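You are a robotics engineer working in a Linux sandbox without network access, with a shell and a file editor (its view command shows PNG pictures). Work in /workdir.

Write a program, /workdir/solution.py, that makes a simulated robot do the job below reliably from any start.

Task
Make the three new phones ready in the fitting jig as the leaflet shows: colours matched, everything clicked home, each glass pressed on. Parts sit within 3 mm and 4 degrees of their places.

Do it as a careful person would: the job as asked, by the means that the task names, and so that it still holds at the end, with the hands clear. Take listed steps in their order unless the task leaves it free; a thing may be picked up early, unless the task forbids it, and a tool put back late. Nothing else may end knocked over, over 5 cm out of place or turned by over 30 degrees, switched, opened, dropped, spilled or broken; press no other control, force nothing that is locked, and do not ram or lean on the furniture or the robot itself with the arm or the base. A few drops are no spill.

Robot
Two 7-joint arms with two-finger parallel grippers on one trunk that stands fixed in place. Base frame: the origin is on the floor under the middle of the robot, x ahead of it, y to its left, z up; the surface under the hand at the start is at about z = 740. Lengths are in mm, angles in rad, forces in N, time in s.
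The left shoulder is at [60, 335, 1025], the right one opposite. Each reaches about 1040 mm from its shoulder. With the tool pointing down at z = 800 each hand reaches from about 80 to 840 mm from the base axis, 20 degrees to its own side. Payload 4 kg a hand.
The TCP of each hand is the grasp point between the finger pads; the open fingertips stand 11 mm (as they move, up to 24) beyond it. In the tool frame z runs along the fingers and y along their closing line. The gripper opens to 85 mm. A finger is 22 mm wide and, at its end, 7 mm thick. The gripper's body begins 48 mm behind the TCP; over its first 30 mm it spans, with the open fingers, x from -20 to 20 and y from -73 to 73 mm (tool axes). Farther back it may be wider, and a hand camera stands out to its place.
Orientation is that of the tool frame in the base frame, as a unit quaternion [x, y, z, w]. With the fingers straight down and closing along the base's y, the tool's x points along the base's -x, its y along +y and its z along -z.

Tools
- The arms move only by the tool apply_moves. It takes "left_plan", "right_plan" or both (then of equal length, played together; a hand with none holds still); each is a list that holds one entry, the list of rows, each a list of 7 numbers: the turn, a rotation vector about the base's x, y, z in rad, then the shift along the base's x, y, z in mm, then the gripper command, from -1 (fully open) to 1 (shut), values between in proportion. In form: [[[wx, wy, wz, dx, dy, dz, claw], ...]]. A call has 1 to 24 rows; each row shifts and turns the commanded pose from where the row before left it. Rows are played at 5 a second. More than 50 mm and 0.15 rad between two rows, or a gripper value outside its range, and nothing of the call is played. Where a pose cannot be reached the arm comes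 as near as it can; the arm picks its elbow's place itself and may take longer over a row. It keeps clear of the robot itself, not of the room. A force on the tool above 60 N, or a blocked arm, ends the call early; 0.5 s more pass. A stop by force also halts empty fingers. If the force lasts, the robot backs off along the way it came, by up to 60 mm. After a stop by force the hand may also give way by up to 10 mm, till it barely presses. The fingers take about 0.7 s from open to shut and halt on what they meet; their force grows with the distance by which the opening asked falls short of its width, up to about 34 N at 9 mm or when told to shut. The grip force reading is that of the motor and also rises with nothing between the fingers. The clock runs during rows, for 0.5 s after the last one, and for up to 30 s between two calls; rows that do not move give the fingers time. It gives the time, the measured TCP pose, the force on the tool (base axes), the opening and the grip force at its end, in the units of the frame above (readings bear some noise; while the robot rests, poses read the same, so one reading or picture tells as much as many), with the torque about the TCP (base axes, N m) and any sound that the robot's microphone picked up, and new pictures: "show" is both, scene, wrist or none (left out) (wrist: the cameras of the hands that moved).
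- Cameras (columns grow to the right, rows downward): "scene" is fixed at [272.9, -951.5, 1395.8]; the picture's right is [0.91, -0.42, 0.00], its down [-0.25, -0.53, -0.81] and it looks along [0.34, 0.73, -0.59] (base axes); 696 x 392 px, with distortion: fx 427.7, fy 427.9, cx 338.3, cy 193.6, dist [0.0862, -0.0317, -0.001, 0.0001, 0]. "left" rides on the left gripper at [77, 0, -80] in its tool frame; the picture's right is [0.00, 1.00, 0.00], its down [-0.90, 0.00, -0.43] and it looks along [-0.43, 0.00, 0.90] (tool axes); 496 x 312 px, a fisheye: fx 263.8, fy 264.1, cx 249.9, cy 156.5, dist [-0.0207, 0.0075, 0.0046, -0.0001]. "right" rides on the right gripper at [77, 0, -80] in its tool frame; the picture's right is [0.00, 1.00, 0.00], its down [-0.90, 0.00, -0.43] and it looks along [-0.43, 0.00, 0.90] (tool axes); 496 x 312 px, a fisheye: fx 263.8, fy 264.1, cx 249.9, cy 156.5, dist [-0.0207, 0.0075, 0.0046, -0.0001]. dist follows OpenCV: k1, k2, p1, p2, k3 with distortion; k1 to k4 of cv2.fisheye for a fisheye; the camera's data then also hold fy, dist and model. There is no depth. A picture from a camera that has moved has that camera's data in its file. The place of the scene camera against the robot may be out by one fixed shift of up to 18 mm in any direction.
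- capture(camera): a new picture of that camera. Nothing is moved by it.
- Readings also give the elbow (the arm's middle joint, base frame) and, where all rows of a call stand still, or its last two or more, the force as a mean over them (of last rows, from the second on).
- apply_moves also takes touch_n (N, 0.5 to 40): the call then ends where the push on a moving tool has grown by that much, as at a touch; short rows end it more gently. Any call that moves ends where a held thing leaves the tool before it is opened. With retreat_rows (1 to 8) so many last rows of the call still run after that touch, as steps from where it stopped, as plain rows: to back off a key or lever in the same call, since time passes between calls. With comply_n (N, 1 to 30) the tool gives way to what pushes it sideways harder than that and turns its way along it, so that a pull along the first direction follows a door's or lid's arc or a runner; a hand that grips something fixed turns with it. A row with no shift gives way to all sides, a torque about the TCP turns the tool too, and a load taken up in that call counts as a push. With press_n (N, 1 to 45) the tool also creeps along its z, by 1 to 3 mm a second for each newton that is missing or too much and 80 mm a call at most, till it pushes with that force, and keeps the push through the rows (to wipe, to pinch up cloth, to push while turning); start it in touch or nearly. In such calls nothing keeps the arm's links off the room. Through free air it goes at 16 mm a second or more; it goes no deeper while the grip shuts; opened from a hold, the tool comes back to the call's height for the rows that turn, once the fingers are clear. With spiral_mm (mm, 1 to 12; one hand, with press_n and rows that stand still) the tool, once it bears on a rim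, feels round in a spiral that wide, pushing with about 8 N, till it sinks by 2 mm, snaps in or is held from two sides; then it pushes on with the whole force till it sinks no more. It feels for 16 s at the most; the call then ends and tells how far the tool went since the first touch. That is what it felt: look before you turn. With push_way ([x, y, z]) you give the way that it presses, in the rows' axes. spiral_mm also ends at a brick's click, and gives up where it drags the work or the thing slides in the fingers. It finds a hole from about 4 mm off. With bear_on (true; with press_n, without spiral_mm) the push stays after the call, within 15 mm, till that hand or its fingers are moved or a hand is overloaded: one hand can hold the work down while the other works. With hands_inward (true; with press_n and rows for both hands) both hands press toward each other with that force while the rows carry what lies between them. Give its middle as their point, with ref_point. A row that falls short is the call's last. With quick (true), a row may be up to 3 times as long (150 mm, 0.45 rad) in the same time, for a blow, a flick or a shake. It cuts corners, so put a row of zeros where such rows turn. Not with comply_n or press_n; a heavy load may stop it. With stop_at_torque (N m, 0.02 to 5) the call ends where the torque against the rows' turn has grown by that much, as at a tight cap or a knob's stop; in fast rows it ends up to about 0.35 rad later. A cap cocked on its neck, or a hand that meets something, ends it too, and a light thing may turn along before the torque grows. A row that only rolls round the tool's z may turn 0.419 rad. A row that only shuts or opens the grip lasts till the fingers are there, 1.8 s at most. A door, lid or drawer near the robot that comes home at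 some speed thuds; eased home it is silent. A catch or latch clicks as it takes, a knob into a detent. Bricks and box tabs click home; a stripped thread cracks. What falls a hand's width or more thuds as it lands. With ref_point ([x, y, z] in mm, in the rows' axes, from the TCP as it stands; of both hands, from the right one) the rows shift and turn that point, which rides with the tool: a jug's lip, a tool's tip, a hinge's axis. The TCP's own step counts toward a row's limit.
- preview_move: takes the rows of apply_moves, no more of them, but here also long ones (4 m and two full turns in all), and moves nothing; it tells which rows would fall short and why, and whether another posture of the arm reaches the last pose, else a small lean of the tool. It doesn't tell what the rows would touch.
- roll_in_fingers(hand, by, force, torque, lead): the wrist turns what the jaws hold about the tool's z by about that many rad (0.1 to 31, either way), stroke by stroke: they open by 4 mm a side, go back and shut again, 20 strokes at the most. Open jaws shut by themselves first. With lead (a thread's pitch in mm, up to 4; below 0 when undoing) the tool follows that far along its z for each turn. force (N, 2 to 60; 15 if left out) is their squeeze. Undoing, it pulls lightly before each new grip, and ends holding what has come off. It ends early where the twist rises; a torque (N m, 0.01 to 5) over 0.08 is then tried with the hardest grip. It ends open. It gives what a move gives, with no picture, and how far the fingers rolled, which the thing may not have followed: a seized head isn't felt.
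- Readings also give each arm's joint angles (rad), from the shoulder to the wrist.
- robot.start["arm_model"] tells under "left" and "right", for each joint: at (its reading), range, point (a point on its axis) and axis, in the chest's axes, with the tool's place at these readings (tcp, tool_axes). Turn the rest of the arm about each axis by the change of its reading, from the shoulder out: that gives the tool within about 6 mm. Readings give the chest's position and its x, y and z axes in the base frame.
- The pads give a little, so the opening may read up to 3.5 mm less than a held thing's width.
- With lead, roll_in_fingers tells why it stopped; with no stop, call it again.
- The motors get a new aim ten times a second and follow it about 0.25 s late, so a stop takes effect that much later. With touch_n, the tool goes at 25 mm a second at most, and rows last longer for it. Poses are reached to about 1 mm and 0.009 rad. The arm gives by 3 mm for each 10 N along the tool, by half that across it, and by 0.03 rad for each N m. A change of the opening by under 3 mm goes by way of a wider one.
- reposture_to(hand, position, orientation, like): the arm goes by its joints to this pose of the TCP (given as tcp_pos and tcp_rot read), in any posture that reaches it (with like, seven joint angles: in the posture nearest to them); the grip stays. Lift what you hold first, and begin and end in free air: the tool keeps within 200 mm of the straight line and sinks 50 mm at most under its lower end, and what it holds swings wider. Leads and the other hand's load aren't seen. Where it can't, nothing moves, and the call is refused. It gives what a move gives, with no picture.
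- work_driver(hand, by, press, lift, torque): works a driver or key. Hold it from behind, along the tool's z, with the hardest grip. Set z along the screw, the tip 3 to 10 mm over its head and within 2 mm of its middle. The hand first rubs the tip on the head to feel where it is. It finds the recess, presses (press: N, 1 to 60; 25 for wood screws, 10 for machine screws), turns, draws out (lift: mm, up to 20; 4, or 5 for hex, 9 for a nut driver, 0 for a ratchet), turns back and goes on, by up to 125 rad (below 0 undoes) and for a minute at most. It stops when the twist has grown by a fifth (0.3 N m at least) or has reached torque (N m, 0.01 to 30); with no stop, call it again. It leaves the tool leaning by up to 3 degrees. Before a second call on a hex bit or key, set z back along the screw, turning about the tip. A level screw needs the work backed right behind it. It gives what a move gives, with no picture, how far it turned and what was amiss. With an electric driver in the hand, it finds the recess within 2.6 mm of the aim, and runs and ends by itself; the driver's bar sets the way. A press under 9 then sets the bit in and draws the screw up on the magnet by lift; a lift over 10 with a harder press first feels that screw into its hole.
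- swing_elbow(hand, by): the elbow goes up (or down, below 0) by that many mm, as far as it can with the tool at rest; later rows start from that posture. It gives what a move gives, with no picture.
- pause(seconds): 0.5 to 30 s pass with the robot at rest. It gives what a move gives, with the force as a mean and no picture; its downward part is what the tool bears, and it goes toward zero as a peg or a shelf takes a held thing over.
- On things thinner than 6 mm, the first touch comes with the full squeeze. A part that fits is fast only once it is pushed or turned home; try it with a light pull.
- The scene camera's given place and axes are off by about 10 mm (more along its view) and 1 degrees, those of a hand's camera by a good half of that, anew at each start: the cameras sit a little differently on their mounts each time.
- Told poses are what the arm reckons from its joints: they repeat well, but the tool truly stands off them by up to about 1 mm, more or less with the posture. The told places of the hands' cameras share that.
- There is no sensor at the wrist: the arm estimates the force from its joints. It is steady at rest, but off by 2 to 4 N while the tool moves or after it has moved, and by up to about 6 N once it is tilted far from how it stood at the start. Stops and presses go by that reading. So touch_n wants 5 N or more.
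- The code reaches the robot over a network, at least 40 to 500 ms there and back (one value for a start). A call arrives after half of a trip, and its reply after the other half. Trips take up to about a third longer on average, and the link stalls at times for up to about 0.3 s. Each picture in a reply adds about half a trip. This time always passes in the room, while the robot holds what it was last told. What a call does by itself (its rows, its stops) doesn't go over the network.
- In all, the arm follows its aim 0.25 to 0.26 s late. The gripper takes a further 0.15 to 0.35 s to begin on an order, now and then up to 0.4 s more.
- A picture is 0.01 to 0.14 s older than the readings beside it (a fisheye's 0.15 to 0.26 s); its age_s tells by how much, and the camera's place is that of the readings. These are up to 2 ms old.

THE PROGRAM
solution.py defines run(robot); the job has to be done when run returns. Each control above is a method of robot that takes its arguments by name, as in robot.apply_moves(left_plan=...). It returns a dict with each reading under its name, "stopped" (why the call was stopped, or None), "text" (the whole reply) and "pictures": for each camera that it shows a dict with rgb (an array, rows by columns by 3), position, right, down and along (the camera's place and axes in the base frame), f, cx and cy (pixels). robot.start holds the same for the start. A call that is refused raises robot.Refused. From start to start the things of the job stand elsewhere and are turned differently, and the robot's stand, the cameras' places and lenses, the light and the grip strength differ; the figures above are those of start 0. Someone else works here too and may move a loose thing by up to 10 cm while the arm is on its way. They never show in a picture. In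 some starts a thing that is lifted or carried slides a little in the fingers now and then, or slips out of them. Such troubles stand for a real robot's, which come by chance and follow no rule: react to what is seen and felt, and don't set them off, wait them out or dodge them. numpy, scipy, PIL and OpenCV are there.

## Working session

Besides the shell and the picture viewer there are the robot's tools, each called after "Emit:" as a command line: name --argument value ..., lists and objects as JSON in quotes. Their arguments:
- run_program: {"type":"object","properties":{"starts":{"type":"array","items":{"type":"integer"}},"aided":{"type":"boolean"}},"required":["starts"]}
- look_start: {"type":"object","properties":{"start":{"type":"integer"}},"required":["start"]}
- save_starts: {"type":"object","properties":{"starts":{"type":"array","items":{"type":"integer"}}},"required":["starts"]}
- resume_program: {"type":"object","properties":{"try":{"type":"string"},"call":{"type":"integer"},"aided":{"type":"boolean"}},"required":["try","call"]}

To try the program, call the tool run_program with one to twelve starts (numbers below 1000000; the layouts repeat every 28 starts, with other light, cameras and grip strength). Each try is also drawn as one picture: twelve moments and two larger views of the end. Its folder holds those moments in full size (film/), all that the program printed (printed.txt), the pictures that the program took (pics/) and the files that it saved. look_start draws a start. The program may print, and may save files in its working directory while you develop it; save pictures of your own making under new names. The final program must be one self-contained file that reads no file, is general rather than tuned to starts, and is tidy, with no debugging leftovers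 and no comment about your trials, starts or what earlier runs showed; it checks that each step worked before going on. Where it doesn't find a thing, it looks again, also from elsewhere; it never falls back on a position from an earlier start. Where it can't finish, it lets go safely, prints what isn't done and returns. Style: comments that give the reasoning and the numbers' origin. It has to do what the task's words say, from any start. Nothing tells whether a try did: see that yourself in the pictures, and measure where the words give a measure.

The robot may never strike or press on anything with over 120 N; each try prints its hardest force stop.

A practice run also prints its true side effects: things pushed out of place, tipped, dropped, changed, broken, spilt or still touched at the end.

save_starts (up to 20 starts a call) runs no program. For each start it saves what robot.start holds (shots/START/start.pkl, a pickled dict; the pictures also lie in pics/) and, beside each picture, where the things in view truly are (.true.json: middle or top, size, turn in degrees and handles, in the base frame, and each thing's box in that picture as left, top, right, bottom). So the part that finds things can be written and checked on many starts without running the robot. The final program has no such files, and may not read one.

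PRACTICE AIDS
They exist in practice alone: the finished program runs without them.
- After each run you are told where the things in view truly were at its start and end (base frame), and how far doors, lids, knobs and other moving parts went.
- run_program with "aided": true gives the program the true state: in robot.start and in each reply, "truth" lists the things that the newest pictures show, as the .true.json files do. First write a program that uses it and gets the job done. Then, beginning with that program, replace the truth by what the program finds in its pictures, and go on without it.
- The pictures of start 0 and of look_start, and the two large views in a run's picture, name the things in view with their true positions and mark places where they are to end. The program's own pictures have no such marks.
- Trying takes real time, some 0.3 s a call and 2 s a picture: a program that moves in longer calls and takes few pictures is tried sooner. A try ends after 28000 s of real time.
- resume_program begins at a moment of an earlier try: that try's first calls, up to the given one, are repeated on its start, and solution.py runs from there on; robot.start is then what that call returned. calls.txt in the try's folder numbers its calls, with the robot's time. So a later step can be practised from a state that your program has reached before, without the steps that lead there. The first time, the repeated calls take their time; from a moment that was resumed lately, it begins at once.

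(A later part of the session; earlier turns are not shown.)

```bash
cd /workdir; cat src/e_parts.py src/f_buttons.py
```

```text
# ---------------------------------------------------------------- the flat parts

# How far a guessed pose may be off along and about its axes, in mm and mrad.
LEVEL = (6, 6, 0.05, 0.5, 0.5, 100)    # lying flat at a known height
LOOSE = (6, 6, 8, 80, 80, 100)
SLID = (4, 0.3, 3, 3, 60, 10)          # between the fingers, it can only slide along the pads
STEP = 2.0                             # mm between the points of a chart that is searched


def rounded_distance(points, length, width, radius):
    """The distance of points from a rounded rectangle's outline, below 0 inside it."""
    q = abs(points[..., :2]) - [length / 2 - radius, width / 2 - radius]
    return np.linalg.norm(np.maximum(q, 0), axis=-1) + np.minimum(q.max(-1), 0) - radius


def mean_at(view, feature, pose, points):
    """The feature's mean over those of a thing's points that the picture shows, or nan."""
    value, seen = view.chart(feature, pose.place(points))
    return value[seen].mean() if seen.any() else np.nan


def box(pose, x, y, half_x, half_y, top):
    """An obstacle, given in a thing's frame: middle, yaw, half sizes and the top's height."""
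    slope = half_x * abs(pose.R[2, 0]) + half_y * abs(pose.R[2, 1])
    middle = pose.place([x, y, top])
    return [middle[0], middle[1], pose.yaw, half_x, half_y, middle[2] + slope]


class Part:
    """A flat part. Its frame lies in the middle of its underside, x along its length.

    size: length, width, height, corner radius. rest: how high its stand holds it over the
    table. seat: how high it lies over the jig's top once it is home. least: the lowest score
    of its pattern that is worth a closer look.
    """
    two_ways = False                   # whether it fits turned end for end
    spots = (0.0,)                     # where along it the fingers may grip
    tips = 1.5                         # how high the fingertips stay over its underside
    squeeze = 0.0                      # the opening asked for; 0 is the hardest grip
    steepest = 0.28                    # the tool's pitch at which the pads still get a good hold
    sound, push = "snap", 16.0         # what is heard as it goes home, and the force for that
    presses = ((0, 0), (-35, 0), (35, 0))    # for a push with empty fingers: place and opening

    @property
    def width(self):
        return self.size[1]

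    def grip(self, spot, flip, pitch):
        """The tool's pose in the part's frame; the lower corner of the fingers sets its height."""
        axes = tool_axes(flip, -pitch * Y)
        tips = np.array([spot, 0, self.tips + FINGER_HALF * abs(np.sin(pitch))])
        return Pose(tips - tip_reach(self.width) * axes[:, 2], axes)

    def boxes(self, pose):
        return [box(pose, 0, 0, self.size[0] / 2, self.size[1] / 2, self.size[2])]

    def pattern(self, distance):
        """Where the feature is high and where low, by the distance from the outline."""
        return (distance > -14) & (distance < -1.5), (distance > 1.5) & (distance < 6)

    def spot(self, source, centre, reach, height):
        """Rough poses at that height, each after its score, from a match every 7.5 degrees."""
        grid = level_grid([*centre[:2], height + self.size[2]], *np.add(reach, 76), STEP)
        value, seen = source.chart(self.feature, grid)
        seen = seen.astype(np.float32)
        best, best_yaw = np.zeros(seen.shape), np.zeros(seen.shape)
        patch = level_grid([0, 0, 0], 76, 76, STEP)
        for yaw in np.arange(24) * np.pi / 24 - np.pi / 2:
            distance = rounded_distance(patch @ turn(Z * yaw), *self.size[:2], self.size[3])
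            score = 0
            for zone, sign in zip(self.pattern(distance), (1, -1)):
                kernel = (zone / zone.sum()).astype(np.float32)
                cover, total = (cv2.filter2D(image, -1, kernel, borderType=cv2.BORDER_CONSTANT)
                                for image in (seen, value * seen))
                score = score + np.where(cover > 0.7, sign * total / np.maximum(cover, 0.7), -9)
            best_yaw[score > best] = yaw
            best = np.maximum(best, score)
        found = []
        while best.max() > self.least and len(found) < 12:
            at = np.unravel_index(best.argmax(), best.shape)
            found.append((best[at], Pose.level(*grid[at][:2], height, best_yaw[at])))
            best[flat_distance(grid, grid[at]) < 45] = 0
        return found

    def fit(self, rough, views):
        """The exact pose near a rough one, and the share of the edges that bear it out.

        One picture tells height and tilt poorly, so they change only on clear evidence.
        """
        level, share = fit_edges(self, Pose.level(*rough.p, rough.yaw), views, LEVEL)
        if share > 0.8:
            return level, share
        free = fit_edges(self, rough, views, LOOSE)
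        return free if free[1] > share + 0.15 else (level, share)

    def settle(self, rough, view):
        """The pose near a rough one, x toward the part's far end; None if it isn't there."""
        pose, share = self.fit(rough, [view])
        if share < 0.5 or not TABLE - 4 < pose.p[2] < TABLE + 45:
            return None
        if self.two_ways:
            return pose
        ahead, behind = np.nan_to_num([self.mark(view, way) for way in (pose, pose.reversed())])
        return None if abs(ahead - behind) < 0.25 else pose if ahead > behind else pose.reversed()

    def in_hand(self, expected, view):
        """Where the part truly is between the fingers; None if it isn't seen there."""
        fits = [fit_edges(self, expected, [view], spread, radii) for spread, radii in
                (((4, 0.3, 0.05, 0.5, 0.5, 5), (6, 4, 3, 2)), (SLID, (6, 4, 3, 2)), (SLID, (20, 12, 7, 4, 3, 2)))]
        pose, share = max(((pose, share - 0.08 * k) for k, (pose, share) in enumerate(fits)), key=lambda fit: fit[1])
        return pose if share > 0.35 else None


class Case(Part):
    """A tray with a gap in each long wall, a camera hole and an eyelet at its far end."""
    size, rest, seat, least = (127.0, 62.0, 7.0, 9.5), 0.0, 0.0, 0.55
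    spots, squeeze = (-27.0, 27.0), 56.0          # beside the gaps, and gently
    sound, push, presses = None, 8.0, ((0, 0),)   # it only lies between the bay's brackets
    EYELET = np.array([72.5, 12.0, 6.0])

    def __init__(self, colour):
        self.name, self.feature = f"{colour} case", colour

    def boxes(self, pose):
        return [box(pose, 0, 0, 63.5, 31, 1.5), box(pose, *self.EYELET[:2], 6, 6, 6),
                *(box(pose, 62 * end, 0, 2, 31, 7) for end in (1, -1)),
                *(box(pose, 39 * end, 29.5 * side, 24.5, 2, 7) for end, side in product((1, -1), repeat=2))]

    def edges(self, eye):
        points, normals = rounded_outline(126.3, 61.5, 9.5, 2.5)    # its rim is rounded off
        whole = (abs(points[:, 0]) > 17) & ((abs(points[:, 0]) < 60) | (abs(points[:, 1]) < 4)
                                            | (points[:, 0] * points[:, 1] < 0))
        return [wall_edge(self.feature, points[whole], normals[whole], self.size[2], eye)]

    def mark(self, view, pose):
        ring = [self.EYELET - Z + 4.5 * heading(a) for a in np.arange(8) * np.pi / 4]
        hole = [(x, -14, 1) for x in range(32, 46, 2)]
        return np.nanmean([mean_at(view, self.feature, pose, ring),
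                           1 - mean_at(view, self.feature, pose, hole), 0.0]) * 1.5


class Phone(Part):
    """Its black face ends 0.8 inside the frame; the home bar is at its near end."""
    name, feature = "phone", "dark"
    size, rest, seat, least = (122.0, 57.0, 8.3, 7.5), 11.0, 1.5, 0.5
    push = 20.0                        # it snaps at about 10 N

    def edges(self, eye):
        points, normals = rounded_outline(120.5, 55.3, 7, 2.5)
        return [Edge("dark", points + self.size[2] * Z, normals, least=0.2)]

    def mark(self, view, pose):
        bar = np.array([(-55, y, self.size[2]) for y in range(-5, 6)])
        light = {d: mean_at(view, "light", pose, bar + d * X) for d in (-3.5, -1, 0, 1, 4)}
        return max(light[-1], light[0], light[1]) - max(light[-3.5], light[4])


class Bumper(Part):
    """A white frame, 3.4 wide."""
    name, feature, two_ways = "bumper", "light", True
    size, rest, seat, least = (127.0, 62.0, 5.0, 9.0), 11.0, 7.0, 0.25
    tips, squeeze = 0.5, 56.0
    presses = ((0, 52), (-35, 52), (35, 52))      # a fingertip on each long rail

    def pattern(self, distance):
        return abs(distance + 2) < 2, (abs(distance + 2) > 4.5) & (abs(distance + 2) < 8)

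    def edges(self, eye):
        points, normals = rounded_outline(126.7, 61.8, 9, 3.0)
        return [wall_edge("light", points, normals, self.size[2], eye, least=0.12),
                wall_edge("light", points - 3.4 * normals, -normals, self.size[2], eye, least=0.12)]


class Glass(Part):
    """Clear but for a pale border; its orange tab is a plate with an upright fin to grip."""
    name, feature, two_ways = "glass", "orange", True
    size, rest, seat = (117.0, 52.0, 19.0, 5.0), 8.0, 9.8
    width, tips, steepest, sound = 2.0, 4.0, 0.42, "pop"
    presses = ((0, 18), (-32, 0), (32, 0))        # first astride the tab

    class Tab:
        @staticmethod
        def edges(eye):
            plate = box_edge("orange", (-15, -8, 0.7), (15, 8, 1.7), eye, 1.5)
            fin = box_edge("orange", (-15, -1, 1.7), (15, 1, 19), eye, 1.5)
            # Where the one stands before the other, orange meets orange and shows no edge.
            behind = eye + (fin.points - eye) * ((eye[2] - 1.7) / (eye[2] - fin.points[:, 2]))[:, None]
            share = eye[1] / (eye[1] - plate.points[:, 1] + 1e-6)
            before = eye + (plate.points - eye) * share[:, None]
            return [plate.only((share > 1) | (abs(before[:, 0]) > 16) | (abs(before[:, 2] - 10) > 10)),
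                    fin.only((abs(behind[:, 0]) > 16) | (abs(behind[:, 1]) > 9))]

    def boxes(self, pose):
        return [box(pose, 0, 0, 58.5, 26, 1.7), box(pose, 0, 0, 15, 2, 19)]

    def edges(self, eye):
        points, normals = rounded_outline(115.5, 50, 4.5, 3.5)
        return [*self.Tab.edges(eye), Edge("light", points + 0.7 * Z, normals, line=True, least=0.04)]

    def spot(self, source, centre, reach, height):
        grid = level_grid([*centre[:2], height + 4], *reach, 1.0)
        orange, seen = source.chart("orange", grid)
        _, _, stats, middles = cv2.connectedComponentsWithStats(((orange > 0.5) & seen).astype(np.uint8))
        # The plate alone covers 480 square mm, and with the fin seen aslant up to twice that.
        return [(-abs(np.log(area / 650)), Pose.level(*(grid[0, 0] + [row, column, -4])))
                for area, (column, row) in zip(stats[1:, cv2.CC_STAT_AREA], middles[1:]) if 200 < area < 2000]

    def fit(self, rough, views):
        # The tab first: the border is faint, and the print on the stand looks much like it.
        starts = [rough.varied([0, 0, 0, 0, 0, 1000 * k * np.pi / 6]) for k in range(6)]
        fits = [fit_edges(self.Tab, start, views, (6, 6, 4, 30, 30, 300), (8, 5, 3, 2)) for start in starts]
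        pose, share = max(fits, key=lambda fit: fit[1])
        pose = fit_edges(self, pose, views, (2, 2, 3, 50, 50, 40), (6, 4, 3, 2))[0]
        # The stand's print fakes up to 5 degrees of pitch; the fingers set a small tilt right.
        return Pose.level(*pose.p, pose.yaw) if pose.tilt < 0.11 else pose, share + 0.1
# ---------------------------------------------------------------- the strap buttons
# A button is a cylinder, 14 wide and 14 high, on a pin 6 long; its strap, a loop of 4 mm
# cord, leaves it 10 under the top. Its frame lies in the cylinder's middle, with z toward
# the top and x toward the strap.

BUTTON_RADIUS, BUTTON_HALF, PIN = 7.0, 7.0, 6.0
BEARINGS = 12                          # directions that edges are sorted into


def edge_maps(view):
    """For each direction, how clearly an edge across it runs through each pixel (0 to 1).

    Any change of colour or shade counts, as a button may lie in a case of its own colour.
    """
    log = cv2.GaussianBlur(np.log(view.rgb), (0, 0), 0.7)
    du, dv = (cv2.Sobel(log, -1, *order, ksize=3) / 8 for order in ((1, 0), (0, 1)))
    angles = np.arange(BEARINGS) * np.pi / BEARINGS
    across = np.array([np.linalg.norm(np.cos(a) * du + np.sin(a) * dv, axis=2) for a in angles], np.float32)
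    strongest = across.max(0)
    grain = 2.5 * np.median(strongest[view.clear > 0]) + 0.01
    scale = cv2.dilate(strongest, np.ones((3, 3))) + grain
    return np.maximum(across - 0.7 * np.roll(across, BEARINGS // 2, 0), 0) / scale


class ButtonView:
    """Scores guesses of a button's pose against one picture."""

    def __init__(self, view, colour):
        # Glare can wash a button's top out and shift its hue toward that of the light.
        saturation, hue = view.chroma
        washed = (ramp(view.rgb.max(2), 0.9, 1.1) * ramp(saturation, 0.08, 0.16)
                  * ramp(abs(wrap(hue - HUES[colour][0])), 0.9, 0.7))
        self.view, self.colour = view, np.maximum(view.feature(colour), washed)
        self.edges = np.concatenate(edge_maps(view))    # stacked, so that one look-up serves all
        self.depth = cv2.distanceTransform((cv2.blur(self.colour, (3, 3)) > 0.3).astype(np.uint8), cv2.DIST_L2, 3)

    def lens(self, centres):
        """Pixels of the centres, pixels per mm round them, and unit vectors to the camera."""
        uv = self.view.project(centres[:, None] + np.vstack([np.zeros(3), np.eye(3)]))
        return uv[:, 0], uv[:, 1:] - uv[:, :1], unit(self.view.camera.p - centres)

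    def edge_at(self, uv, tangent):
        bearing = np.round((np.arctan2(tangent[..., 1], tangent[..., 0]) / np.pi + 0.5) * BEARINGS) % BEARINGS
        rows = len(self.colour)
        return sample(self.edges, np.stack([uv[..., 0], uv[..., 1].clip(0, rows - 1) + rows * bearing], -1))

    def blob(self, centres):
        """Whether the picture shows each centre, and how well it is ringed by edges; -1 where
        the colour doesn't fill a disc round it, as on a bare cord."""
        uv, slopes, _ = self.lens(centres)
        scale = np.linalg.norm(slopes, axis=(1, 2)) / np.sqrt(2)
        angles = np.arange(16) * np.pi / 8
        ring = np.stack([np.cos(angles), np.sin(angles)], 1)
        ringed = np.max([self.edge_at(uv[:, None] + radius * scale[:, None, None] * ring, ring[:, ::-1] * [-1, 1])
                         for radius in (7.0, 8.0, 9.0, 10.0)], 0).mean(1)
        return sample(self.view.clear, uv) > 0.99, np.where(sample(self.depth, uv) > 3.2 * scale, ringed, -1)

    def score(self, centres, axes):
        """How much of each cylinder's outline and rim is seen, less what speaks against it."""
        uv, slopes, to_eye = self.lens(centres)
        facing = (axes * to_eye).sum(1, keepdims=True)
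        near = axes * np.where(facing < 0, -1, 1)       # toward the end whose face is seen
        side = unit(np.cross(near, to_eye) + 1e-6)
        front = np.cross(side, near)
        a, s, f = (np.einsum("ni,nij->nj", vector, slopes)[:, None] for vector in (near, side, front))
        uv = uv[:, None]

        def rim(angles, end, radius=BUTTON_RADIUS):
            cos, sin = np.cos(angles)[:, None], np.sin(angles)[:, None]
            return uv + end * a + radius * (cos * f + sin * s), cos * s - sin * f

        steps = np.linspace(-5, 5, 5)[:, None]
        parts = [rim((np.arange(20) + 0.5) * np.pi / 10, BUTTON_HALF),
                 rim((np.arange(10) - 4.5) * np.pi / 10, -BUTTON_HALF),
                 *((uv + steps * a + way * BUTTON_RADIUS * s, a + 0 * steps) for way in (1, -1))]
        points, tangents = (np.concatenate(column, 1) for column in zip(*parts))
        # Each point counts by the length of edge that it stands for.
        lengths = np.linalg.norm(tangents, axis=2) * np.r_[[BUTTON_RADIUS * np.pi / 10] * 30, [2.5] * 10]
        weights = lengths * (sample(self.view.clear, points) > 0.99)
        outline = (self.edge_at(points, tangents) * weights).sum(1) / np.maximum(weights.sum(1), 0.7 * lengths.sum(1))
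        ring = np.arange(8) * np.pi / 4
        inside = np.concatenate([rim(ring, end, 5.0)[0] for end in (5.5, -5.5)], 1)
        foreign = ((1 - sample(self.colour, inside)) * sample(self.view.clear, inside)).mean(1)
        outside = np.concatenate([rim(ring[:5] - np.pi / 2 + (end > 0) * np.pi, end, 9.5)[0] for end in (8.5, -8.5)], 1)
        apart = ((1 - sample(self.colour, outside)) * sample(self.view.clear, outside)).mean(1)
        return outline - 0.5 * foreign + 0.12 * apart


def axes_to_try():
    """Directions about 17 degrees apart, from upright to level."""
    return np.array([np.cos(tilt) * Z + np.sin(tilt) * heading(2 * np.pi * k / count)
                     for tilt, count in zip(np.linspace(0, np.pi / 2, 6), (1, 6, 12, 17, 20, 21))
                     for k in range(count)])


def polish_button(scorers, centre, axis):
    """Climb to the best score in ever smaller steps. Gives score, centre and axis."""
    moves = np.array(list(product((0, -1, 1), repeat=5)), float)
    for step in (1.0, 1.0, 0.6, 0.6, 0.35, 0.35, 0.2):
        first = unit(np.cross(axis, X + 0.3 * Y + 0.1 * Z))
        centres = centre + step * moves[:, :3]
        axes = unit(axis + 0.13 * step * moves[:, 3:] @ np.array([first, np.cross(axis, first)]))
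        scores = np.mean([scorer.score(centres, axes) for scorer in scorers], 0)
        scores -= 0.05 * np.maximum(TABLE + BUTTON_RADIUS - 1 - centres[:, 2], 0)    # not into the table
        centre, axis = centres[scores.argmax()], axes[scores.argmax()]
    return scores.max(), centre, axis


def button_frame(views, colour, centre, axis):
    """Tell the top from the pin's end, and find the side on which the strap leaves."""
    axis = axis * (1 if axis[2] >= 0 else -1)
    frame = Pose(centre, turn(swing(Z, axis)))
    ring = np.array([heading(a) for a in np.arange(24) * np.pi / 12])

    def least(feature, points):
        """What all pictures agree on; in some, the button itself hides a point."""
        values, seen = map(np.array, zip(*(view.chart(feature, frame.place(points)) for view in views)))
        return np.where(seen.any(0), np.where(seen, values, np.inf).min(0), 0)

    def cord(end):
        along = np.mean([least(colour, radius * ring + 3.5 * end * Z) for radius in (9.5, 11.0, 13.0)], 0)
        return np.convolve(np.tile(along, 3), np.hanning(7) / 3, "same")[24:48]

    def pin(end):
        stem = np.array([end * (BUTTON_HALF + t) * Z for t in (2.0, 3.0, 4.0, 5.0)])
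        beside = 4.5 * frame.R.T @ unit(np.cross(axis, Z + 0.01 * X))
        dark = np.array([[view.chart("dark", frame.place(stem + way * beside))[0].mean() for way in (0, 1, -1)]
                         for view in views])
        return np.mean(dark[:, 0] - dark[:, 1:].max(1))

    # A button that isn't lying flat stands on its pin, unless the pin shows on top.
    upside_down = pin(1) > 0.25 if frame.tilt < 1.2 else pin(1) + cord(1).max() > pin(-1) + cord(-1).max()
    strap = frame.R @ ring[cord(1 if upside_down else -1).argmax()]
    axis = -axis if upside_down else axis
    return Pose(centre, np.column_stack([strap, np.cross(axis, strap), axis]))


def find_button(views, colour, near, reach, avoid=()):
    """The pose of the button of that colour within `reach` of a point, and its score.

    It is not looked for at the points in `avoid`, such as a case's eyelet, which looks alike.
    """
    scorers = [ButtonView(view, colour) for view in views]
    level = level_grid([*near[:2], 0], reach, reach, 1.5).reshape(-1, 3)
    centres = np.concatenate([level + z * Z for z in np.arange(TABLE + 7, TABLE + 42, 2.0)])
    for point in avoid:
        centres = centres[np.linalg.norm(centres - point, axis=1) > 9]
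    # Cheap tests first: the colour in every picture, then edges all round.
    pixels = [view.project(centres) for view in views]
    seen = np.array([sample(view.clear, uv) > 0.99 for view, uv in zip(views, pixels)])
    coloured = np.array([sample(scorer.colour, uv) > 0.3 for scorer, uv in zip(scorers, pixels)])
    centres = centres[(coloured | ~seen).all(0) & (seen.sum(0) >= 2)]
    if len(centres) == 0:
        return None, 0.0
    seen, ringed = map(np.array, zip(*(scorer.blob(centres) for scorer in scorers)))
    centres = centres[np.argsort(-(ringed * seen).sum(0))[:500]]
    axes = axes_to_try()
    pairs = np.repeat(centres, len(axes), 0), np.tile(axes, (len(centres), 1))
    scores = np.mean([scorer.score(*pairs) for scorer in scorers], 0)
    tries = []
    for _ in range(6):
        best = scores.argmax()
        tries.append(polish_button(scorers, pairs[0][best], pairs[1][best]))
        alike = (np.linalg.norm(pairs[0] - pairs[0][best], axis=1) < 5) & (abs(pairs[1] @ pairs[1][best]) > 0.85)
        scores[alike] = -9
    score, centre, axis = max(tries, key=lambda found: found[0])
    return button_frame(views, colour, centre, axis), score
```

```bash
cd /workdir; cat src/g_room.py src/h_flat.py
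```

```text
# ---------------------------------------------------------------- the room

FIELD = np.array([600.0, -50.0, TABLE]), (320, 660)    # what the hands can work on: middle, half sizes
# Where each hand's camera looks from 280 mm up; the pictures overlap by a part's length.
SURVEY = {"left": [(440, 430), (440, 200), (720, 430), (720, 200), (740, 0)],
          "right": [(440, -20), (440, -240), (440, -470), (720, -500), (720, -260)]}


def gaps(points, boxes):
    """How near the points come to each box; below 0 inside it."""
    x, y, yaw, half_x, half_y, top = np.array(boxes).T
    dx, dy, cos, sin = points[:, :1] - x, points[:, 1:2] - y, np.cos(yaw), np.sin(yaw)
    return np.maximum(np.maximum(abs(dx * cos + dy * sin) - half_x, abs(dy * cos - dx * sin) - half_y),
                      points[:, 2:] - top).min(0)


def crowding(points, boxes):
    """A cost that begins 3 mm from an obstacle, and is endless inside one."""
    room = gaps(points, boxes)
    return np.inf if room.min() < 0 else float((np.maximum(1 - room / 3, 0) ** 2).sum())


@dataclass(eq=False)
class Loose:
    """A flat part that is not home yet, where it was last seen or let go."""
    part: Part
    pose: Pose

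    def overlaps(self, other):
        outline = self.pose.place(rounded_outline(*self.part.size[:2], self.part.size[3], 6.0)[0])
        return (rounded_distance(other.pose.local(outline), *other.part.size[:2], other.part.size[3]).min() < 0
                or flat_distance(self.pose.p, other.pose.p) < 20)


class Strap:
    """A strap as it was last seen: its button's pose, and points along its cord."""

    def __init__(self, colour):
        self.colour, self.name = colour, f"{colour} strap's button"
        self.pose, self.cord = None, np.zeros((1, 3))
        self.clicked = False


class Room:
    """What is known about the table and the things on it."""

    def __init__(self, robot):
        self.hands = [Hand(robot, "left"), Hand(robot, "right")]
        self.hand = self.hands[1]      # the one at work; the other one is parked
        self.bays, self.holder = {}, None
        self.survey, self.stands, self.loose = None, [], []
        self.seated = {colour: [] for colour in COLOURS}
        self.straps = {colour: Strap(colour) for colour in COLOURS}
        self.rounds = 0                # how often the table has been surveyed anew
        self.blanks = []               # places that proved to hold no such thing: name, point

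    def use(self, hand):
        for other in self.hands:
            if other is not hand:
                other.park()
        self.hand = hand
        return hand

    def hand_near(self, point):
        """The hand at work, unless the point lies well on the other one's side."""
        if self.hand.sign * point[1] < -60:
            self.use(self.hands[int(point[1] < 0)])
        return self.hand

    def learn(self):
        """Calibrate both cameras, and find the fixed things."""
        close, wide = [], []
        for hand in self.hands[::-1]:
            close += calibrate(self.use(hand))
            wide += self.sweep(hand)
        self.survey = Survey(wide)
        self.bays, self.holder = read_labels(close), find_holder(close)
        leaflet = find_leaflet(close + wide, self.holder)
        for hand in self.hands:
            hand.leaflet = hand.jig @ leaflet

    def sweep(self, hand, height=280.0, aside=0.0):
        hand.set_opening(OPEN)
        views = []
        for x, y in SURVEY[hand.side]:
            hand.travel(hand.view_pose(np.array([x, y, TABLE]), height, aside=aside), 900)
            views.append(hand.look())
        return views

    def look_round(self):
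        """Survey the table anew, each time from other places."""
        self.rounds += 1
        height, aside = 240 + 20 * (self.rounds % 3), 0.15 * (-1) ** self.rounds
        hands = sorted(self.hands, key=lambda hand: hand is not self.hand)
        self.survey = Survey([view for hand in hands for view in self.sweep(self.use(hand), height, aside)])

    def withdraw(self):
        for hand in self.hands:
            hand.park()

    # -- places, as a hand reckons them

    def bay(self, hand, colour, part):
        return hand.jig @ Pose.level(0, self.bays[colour], part.seat)

    def hole(self, hand, colour):
        """The hole in the strap holder behind that colour's bay."""
        return (hand.jig @ self.holder).place([0, HOLE_PITCH * np.sign(self.bays[colour]), 0])

    def eyelet(self, hand, colour):
        return self.bay(hand, colour, Case).place(Case.EYELET)

    def obstacles(self, but=None):
        """Boxes round all that is known, but for one loose part or strap."""
        jig = self.hand.jig
        boxes = [[0, 0, 0, 9999, 9999, TABLE], *self.stands, box(jig, 0, 0, *np.divide(JIG_SIZE, 2), 0),
                 box(jig @ self.holder, 0, 0, 12, 120, 0)]
        for y, end, side in product(BAYS, (1, -1), (1, -1)):    # the bays' corner brackets
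            boxes += [box(jig, 56 * end, y + 34.5 * side, 13, 2.5, 5), box(jig, 66.5 * end, y + 28 * side, 2.5, 9, 5)]
        for colour, parts in self.seated.items():
            boxes += [b for part in parts for b in part.boxes(self.bay(self.hand, colour, part))]
        boxes += [b for thing in self.loose if thing is not but for b in thing.part.boxes(thing.pose)]
        return boxes + [box(Pose.level(*strap.pose.p), 0, 0, 8, 8, 8)
                        for strap in self.straps.values() if strap is not but and strap.pose is not None]

    def free_spot(self, near, half_x, half_y, but=None):
        """A bare place of that size on the table before the jig, within both hands' reach."""
        boxes = self.obstacles(but)[1:]
        cords = np.concatenate([strap.cord for strap in self.straps.values() if strap is not but])
        area = level_grid([0, 0, 0], half_x, half_y, 10.0).reshape(-1, 3)
        spots = level_grid([420, 0, TABLE], 60, 240, 20.0).reshape(-1, 3)

        def merit(spot):
            on_cord = np.max(abs(cords - spot)[:, :2] - [half_x, half_y], axis=1).min()
            return min(gaps(spot + area - 20 * Z, boxes).min(), on_cord, 10) - 0.01 * flat_distance(spot, near)
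        return max(spots, key=merit)

    def spare_place(self, thing):
        """A pose on the table with room for a flat part and the fingers beside it."""
        return Pose.level(*self.free_spot(np.array([440, 0, TABLE]), 75, 50, but=thing))

    # -- finding things in the survey

    def is_blank(self, name, point):
        return any(name == other and flat_distance(point, place) < 30 for other, place in self.blanks)

    def in_bay(self, pose):
        """Whether a pose is that of a bay: a pad, or a part that is home."""
        local = self.hand.jig.inverse() @ pose
        return any(flat_distance(local.p, y * Y) < 8 for y in BAYS) and abs(np.sin(local.yaw)) < 0.15

    def is_other(self, thing, pose):
        """Whether a pose is that of another part of the same kind, loose or home."""
        name = thing.part.name
        others = [other.pose for other in self.loose if other is not thing and other.part.name == name]
        others += [self.bay(self.hand, colour, part) for colour, parts in self.seated.items()
                   for part in parts if part.name == name]
        return any(flat_distance(pose.p, other.p) < 8 for other in others)

    def behind_leaflet(self, points):
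        """The leaflet stands up, so in a chart of the table it covers a widening strip."""
        q = self.hand.leaflet.local(points)
        return (q[..., 0] > 0) & (abs(q[..., 1]) < LEAFLET_HALF + 0.7 * q[..., 0])

    def search(self, part):
        """Note the likeliest parts of that kind in the survey, as many as are still wanted."""
        home = [other.name for parts in self.seated.values() for other in parts].count(part.name)
        count = (1 if isinstance(part, Case) else 3) - home
        self.loose = [thing for thing in self.loose if thing.part.name != part.name]
        found = [hit for height in {TABLE, TABLE + part.rest} for hit in part.spot(self.survey, *FIELD, height)]
        poses = []
        for _, rough in sorted(found, key=lambda hit: -hit[0]):
            if (len(poses) == count or self.behind_leaflet(rough.p) or self.is_blank(part.name, rough.p)
                    or any(flat_distance(rough.p, pose.p) < 20 for pose in poses)):
                continue
            pose, share = part.fit(rough, self.survey.views_of(rough.p))
            if share > 0.5 and not self.in_bay(pose) and TABLE - 10 < pose.p[2] < TABLE + 45:
                poses.append(pose)
        self.loose += [Loose(part, pose) for pose in poses]
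        # A stand reaches out about half a pitch (85) beyond the parts on it.
        self.stands += [box(pose, 0, 0, 60, 42, 0) for pose in poses
                        if part.rest and abs(pose.p[2] - TABLE - part.rest) < 3 and pose.tilt < 0.05]

    def strap_patches(self, source, colour, centre, reach):
        """Patches of that colour, apart from its case and the print, the most strap-like first.

        Each comes as its thickest point, where the button should be, and all its points.
        """
        grid = level_grid([*centre[:2], TABLE + 10], *reach, 1.5)
        value, seen = source.chart(colour, grid)
        label = self.hand.jig.local(grid) - [-77, self.bays[colour], 0]
        mask = (value > 0.5) & seen & ~self.behind_leaflet(grid) & (rounded_distance(label, 14, 56, 1) > 2)
        cases = [thing.pose for thing in self.loose if thing.part.feature == colour]
        for case in cases + [self.bay(self.hand, colour, Case)] * bool(self.seated[colour]):
            mask &= rounded_distance(case.local(grid), 127, 62, 9) > 5
            mask &= flat_distance(grid, case.place(Case.EYELET)) > 11
        mask = cv2.morphologyEx(mask.astype(np.uint8), cv2.MORPH_OPEN, np.ones((2, 2)))
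        depth = cv2.distanceTransform(mask, cv2.DIST_L2, 3)
        count, labels = cv2.connectedComponents(cv2.dilate(mask, np.ones((7, 7))))
        patches = []
        for inside in ((labels == k) & (mask > 0) for k in range(1, count)):
            area = inside.sum() * 1.5 ** 2
            if 100 < area < 3000:      # a whole strap covers about 1000 square mm
                patches.append((abs(np.log(area / 1000)), grid[inside][depth[inside].argmax()], grid[inside][::5]))
        return [patch[1:] for patch in sorted(patches, key=lambda patch: patch[0])]

    def note_straps(self):
        """Note where the survey shows the straps."""
        for strap in self.straps.values():
            for _, points in self.strap_patches(self.survey, strap.colour, *FIELD)[:1]:
                strap.cord = points


# ---------------------------------------------------------------- fitting the flat parts

CARRY = TABLE + 85                     # TCP height at which a part clears a tab that stands in the jig
SLACK = 14.0                           # how much wider than a thing the fingers come down


@dataclass
class Hold:
    """A way to take a thing: the hand, its pose at the thing, and its pose in the thing's frame."""
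    hand: Hand
    tool: Pose
    grip: Pose
    thing: object
    width: float

    @property
    def firm(self):
        """Whether the opening is the thing's width; the pads give by a few tenths."""
        return abs(self.hand.width - self.width) < min(2.5, 0.6 * self.width)


def plan_part(room, thing, goal_for):
    """The best Hold for taking a part to goal_for(hand) without a new grip, or None."""
    part, boxes = thing.part, room.obstacles(but=thing)
    sweep = hand_sweep(part.width + SLACK, part.width)
    pitches = np.arange(-part.steepest, part.steepest + 0.01, 0.07)
    best, hold = np.inf, None
    for way, spot, flip, pitch in product((thing.pose, thing.pose.reversed())[:1 + part.two_ways],
                                          part.spots, (0, np.pi), pitches):
        grip = part.grip(spot, flip, pitch)
        # Far out, the hand may also lean across the part, which the pads then set straight.
        for hand, roll in product(room.hands, (0, -0.07, 0.07, -0.14, 0.14)):
            tool = way.varied([0, 0, 0.5 * part.width * abs(roll), 1000 * roll, 0, 0]) @ grip
            cost = ((pitch / 0.15) ** 2 + 60 * abs(roll) + 0.1 * flip + 0.5 * (hand is not room.hand)
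                    + hand.strain(tool) + hand.strain(goal_for(hand) @ grip))
            if cost < best and hand.leaflet_gap(tool, OPEN) > 5:
                cost += min(crowding(tool.place(sweep), boxes), 10)
                if cost < best:
                    best, hold = cost, Hold(hand, tool, grip, thing, part.width)
    return hold


def find_again(room, thing, view):
    """Bring a part's pose up to date; someone may have moved it by 10 cm. False if it is gone."""
    part = thing.part

    def guesses():
        yield thing.pose
        heights = {TABLE, TABLE + part.rest, JIG_TOP + part.seat}
        hits = [hit for height in heights for hit in part.spot(view, thing.pose.p, (120, 120), height)]
        yield from (rough for _, rough in sorted(hits, key=lambda hit: -hit[0])[:10])

    for rough in guesses():
        pose = part.settle(rough, view)
        if pose is not None and not room.is_other(thing, pose):
            thing.pose = pose
            return True
    return False


def look_for(room, thing, hold):
    """Look at a part from over its grip, and failing that from higher up."""
    hand = room.use(hold.hand) if hold else room.hand_near(thing.pose.p)
    hand.set_opening(OPEN)
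    poses = [hand.view_pose(thing.pose.p, height, back) for height, back in ((190, 0.3), (280, 0.4))]
    for pose in [hand.drawn_in(hold.tool.raised(70)), *poses] if hold else poses:
        hand.travel(pose, CARRY)
        if find_again(room, thing, hand.look()):
            return
    room.loose.remove(thing)
    room.blanks.append((thing.part.name, thing.pose.p))
    raise Setback(f"the {thing.part.name} is not where it was")


def take_part(room, thing, goal_for):
    """Grip a part and lift it. Gives the Hold, or None if no hand can take it to that goal."""
    part = thing.part
    look_for(room, thing, plan_part(room, thing, goal_for))
    hold = plan_part(room, thing, goal_for)
    if hold is None:
        return None
    hand = room.use(hold.hand)
    hand.set_opening(max(part.width + SLACK, 30))
    hand.travel(hold.tool.raised(part.size[2] + 4), CARRY)
    # A last look from just above: it is the most exact, and shows if the part has been moved.
    pose, share = part.fit(thing.pose, [hand.look()])
    if part.two_ways and pose.R[:, 0] @ thing.pose.R[:, 0] < 0:
        pose = pose.reversed()
    change = pose @ thing.pose.inverse()
    if share < 0.5 or np.linalg.norm(pose.p - thing.pose.p) > 8 or abs(change.yaw) > 0.15:
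        raise Setback(f"the {part.name} has moved")
    thing.pose, hold.tool = pose, change @ hold.tool
    hand.move(hold.tool.raised(part.size[2] + 2))
    if hand.descend(hold.tool, touch=7, step=3.0) > 2.5:
        raise Setback(f"the fingers met something over the {part.name}")
    hand.set_opening(part.squeeze)
    if not hold.firm:
        raise Setback(f"the fingers missed the {part.name}")
    hand.load = hold
    hand.lift(6)
    # Where it overlaps another part, it is drawn away from that, so as not to turn it over.
    away = sum((unit((pose.p - other.pose.p) * [1, 1, 0]) for other in room.loose
                if other is not thing and other.overlaps(thing)), np.zeros(3))
    if away.any():
        hand.move(hand.drawn_in(hand.aim.shifted(40 * unit(away) + 8 * Z)), 10.0)
    return hold


def lower_part(hold, goal):
    """Bring the held part down at goal till it touches. Gives the tool's pose for it to be there."""
    hand, part = hold.hand, hold.thing.part
    hand.travel((goal @ hold.grip).raised(16), CARRY)
    # It may have slid in the fingers on the way.
    pose = part.in_hand(hand.pose @ hold.grip.inverse(), hand.look())
    if not hold.firm:
        raise Setback(f"the {part.name} has slipped out")
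    if pose is not None:
        hold.grip = pose.inverse() @ hand.pose
    tool = goal @ hold.grip
    hand.home_in(tool.raised(8))       # the rims that it goes between are up to 6 high
    hand.descend(tool.raised(-2), touch=5, step=1.2)
    return tool


def let_go(hold):
    """Open the fingers and rise. Notes where the thing was left."""
    hand = hold.hand
    hand.ease_off()
    hold.thing.pose = hand.pose @ hold.grip.inverse()
    hand.set_opening(hold.width + SLACK)
    hand.load = None
    hand.lift(45)


def put_aside(room, hold):
    """Lay the held part on the table before the jig, where either hand can grip it anew."""
    lower_part(hold, room.spare_place(hold.thing))
    let_go(hold)


def lies_at(hand, thing, goal):
    """Look at a part that was just let go. Gives how far it is off its goal: along the table
    (at its ends), and in height; or None if it isn't to be seen there."""
    pose, share = thing.part.fit(goal, [hand.look()])
    if share < 0.5:
        return None
    thing.pose = pose
    ends = np.array([[-50, 0, 0], [50, 0, 0]]) * np.sign(pose.R[:, 0] @ goal.R[:, 0])
    miss = pose.place(ends) - goal.place(abs(ends) * [[-1], [1]])
    return np.linalg.norm(miss[:, :2], axis=1).max(), miss[:, 2].max()


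def push_on(hand, point, opening, force):
    """Push down on a point with the tips of the empty fingers."""
    hand.set_opening(opening)
    for lean in np.arange(0, 0.5, 0.04):
        axes = tool_axes(np.pi * (hand.easy_yaw(point) != 0) * hand.sign, -lean * Y)
        tool = Pose(point + FINGER_HALF * np.sin(lean) * Z - tip_reach(opening) * axes[:, 2], axes)
        if hand.strain(tool) < np.inf:
            break
    hand.travel(tool.raised(6), CARRY)
    hand.descend(tool.raised(-2))
    hand.press(force)
    hand.lift(45)


def seat_part(room, thing, colour):
    """Take a part to a bay and press it home; a Setback if it isn't."""
    part = thing.part
    hold = take_part(room, thing, lambda hand: room.bay(hand, colour, part))
    if hold is None:
        hold = take_part(room, thing, lambda hand: room.spare_place(thing))
        if hold is not None:
            put_aside(room, hold)
        raise Setback(f"no hand can take the {part.name} to its bay in one go")
    hand, goal = hold.hand, room.bay(hold.hand, colour, part)
    hand.listen()
    tool = lower_part(hold, goal)
    hand.press(part.push)
    if not hand.has_heard(part.sound) and hand.pose.p[2] > tool.p[2] + 1.5:
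        hand.press(part.push, spiral_mm=3)
    let_go(hold)
    miss = lies_at(hand, thing, goal)
    for x, opening in part.presses:
        if hand.has_heard(part.sound) or miss is None or miss[0] > 4 or (not part.sound and miss[1] < 2):
            break
        top = 1.7 if isinstance(part, Glass) else part.size[2]
        push_on(hand, goal.place([x, 0, top]), opening, part.push)
        hand.set_opening(OPEN)
        miss = lies_at(hand, thing, goal)
    if part.sound and not hand.has_heard(part.sound):
        raise Setback(f"the {part.name} did not click home")
    if (miss is None and not part.sound) or (miss is not None and (miss[0] > 3.5 or miss[1] > 3.5)):
        raise Setback(f"the {part.name} does not lie right")
    room.loose.remove(thing)
    room.seated[colour].append(part)


def fit_part(room, part, colour):
    """One try at fitting a part of that kind in a bay."""
    def known():
        return [thing for thing in room.loose if thing.part.name == part.name]

    if not known():
        room.look_round()
        room.search(part)
    if not known():
        raise Setback(f"no {part.name} is to be seen")
    goal = room.bay(room.hand, colour, part)
    # First one that lies in the bay's way; of two that overlap, the one that lies askew is on top.
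    seat_part(room, max(known(), key=lambda thing: (
        thing.overlaps(Loose(part, goal)),
        any(thing.overlaps(other) for other in known() if other is not thing) * abs(np.sin(thing.pose.yaw - goal.yaw)),
        -flat_distance(thing.pose.p, goal.p))), colour)
```

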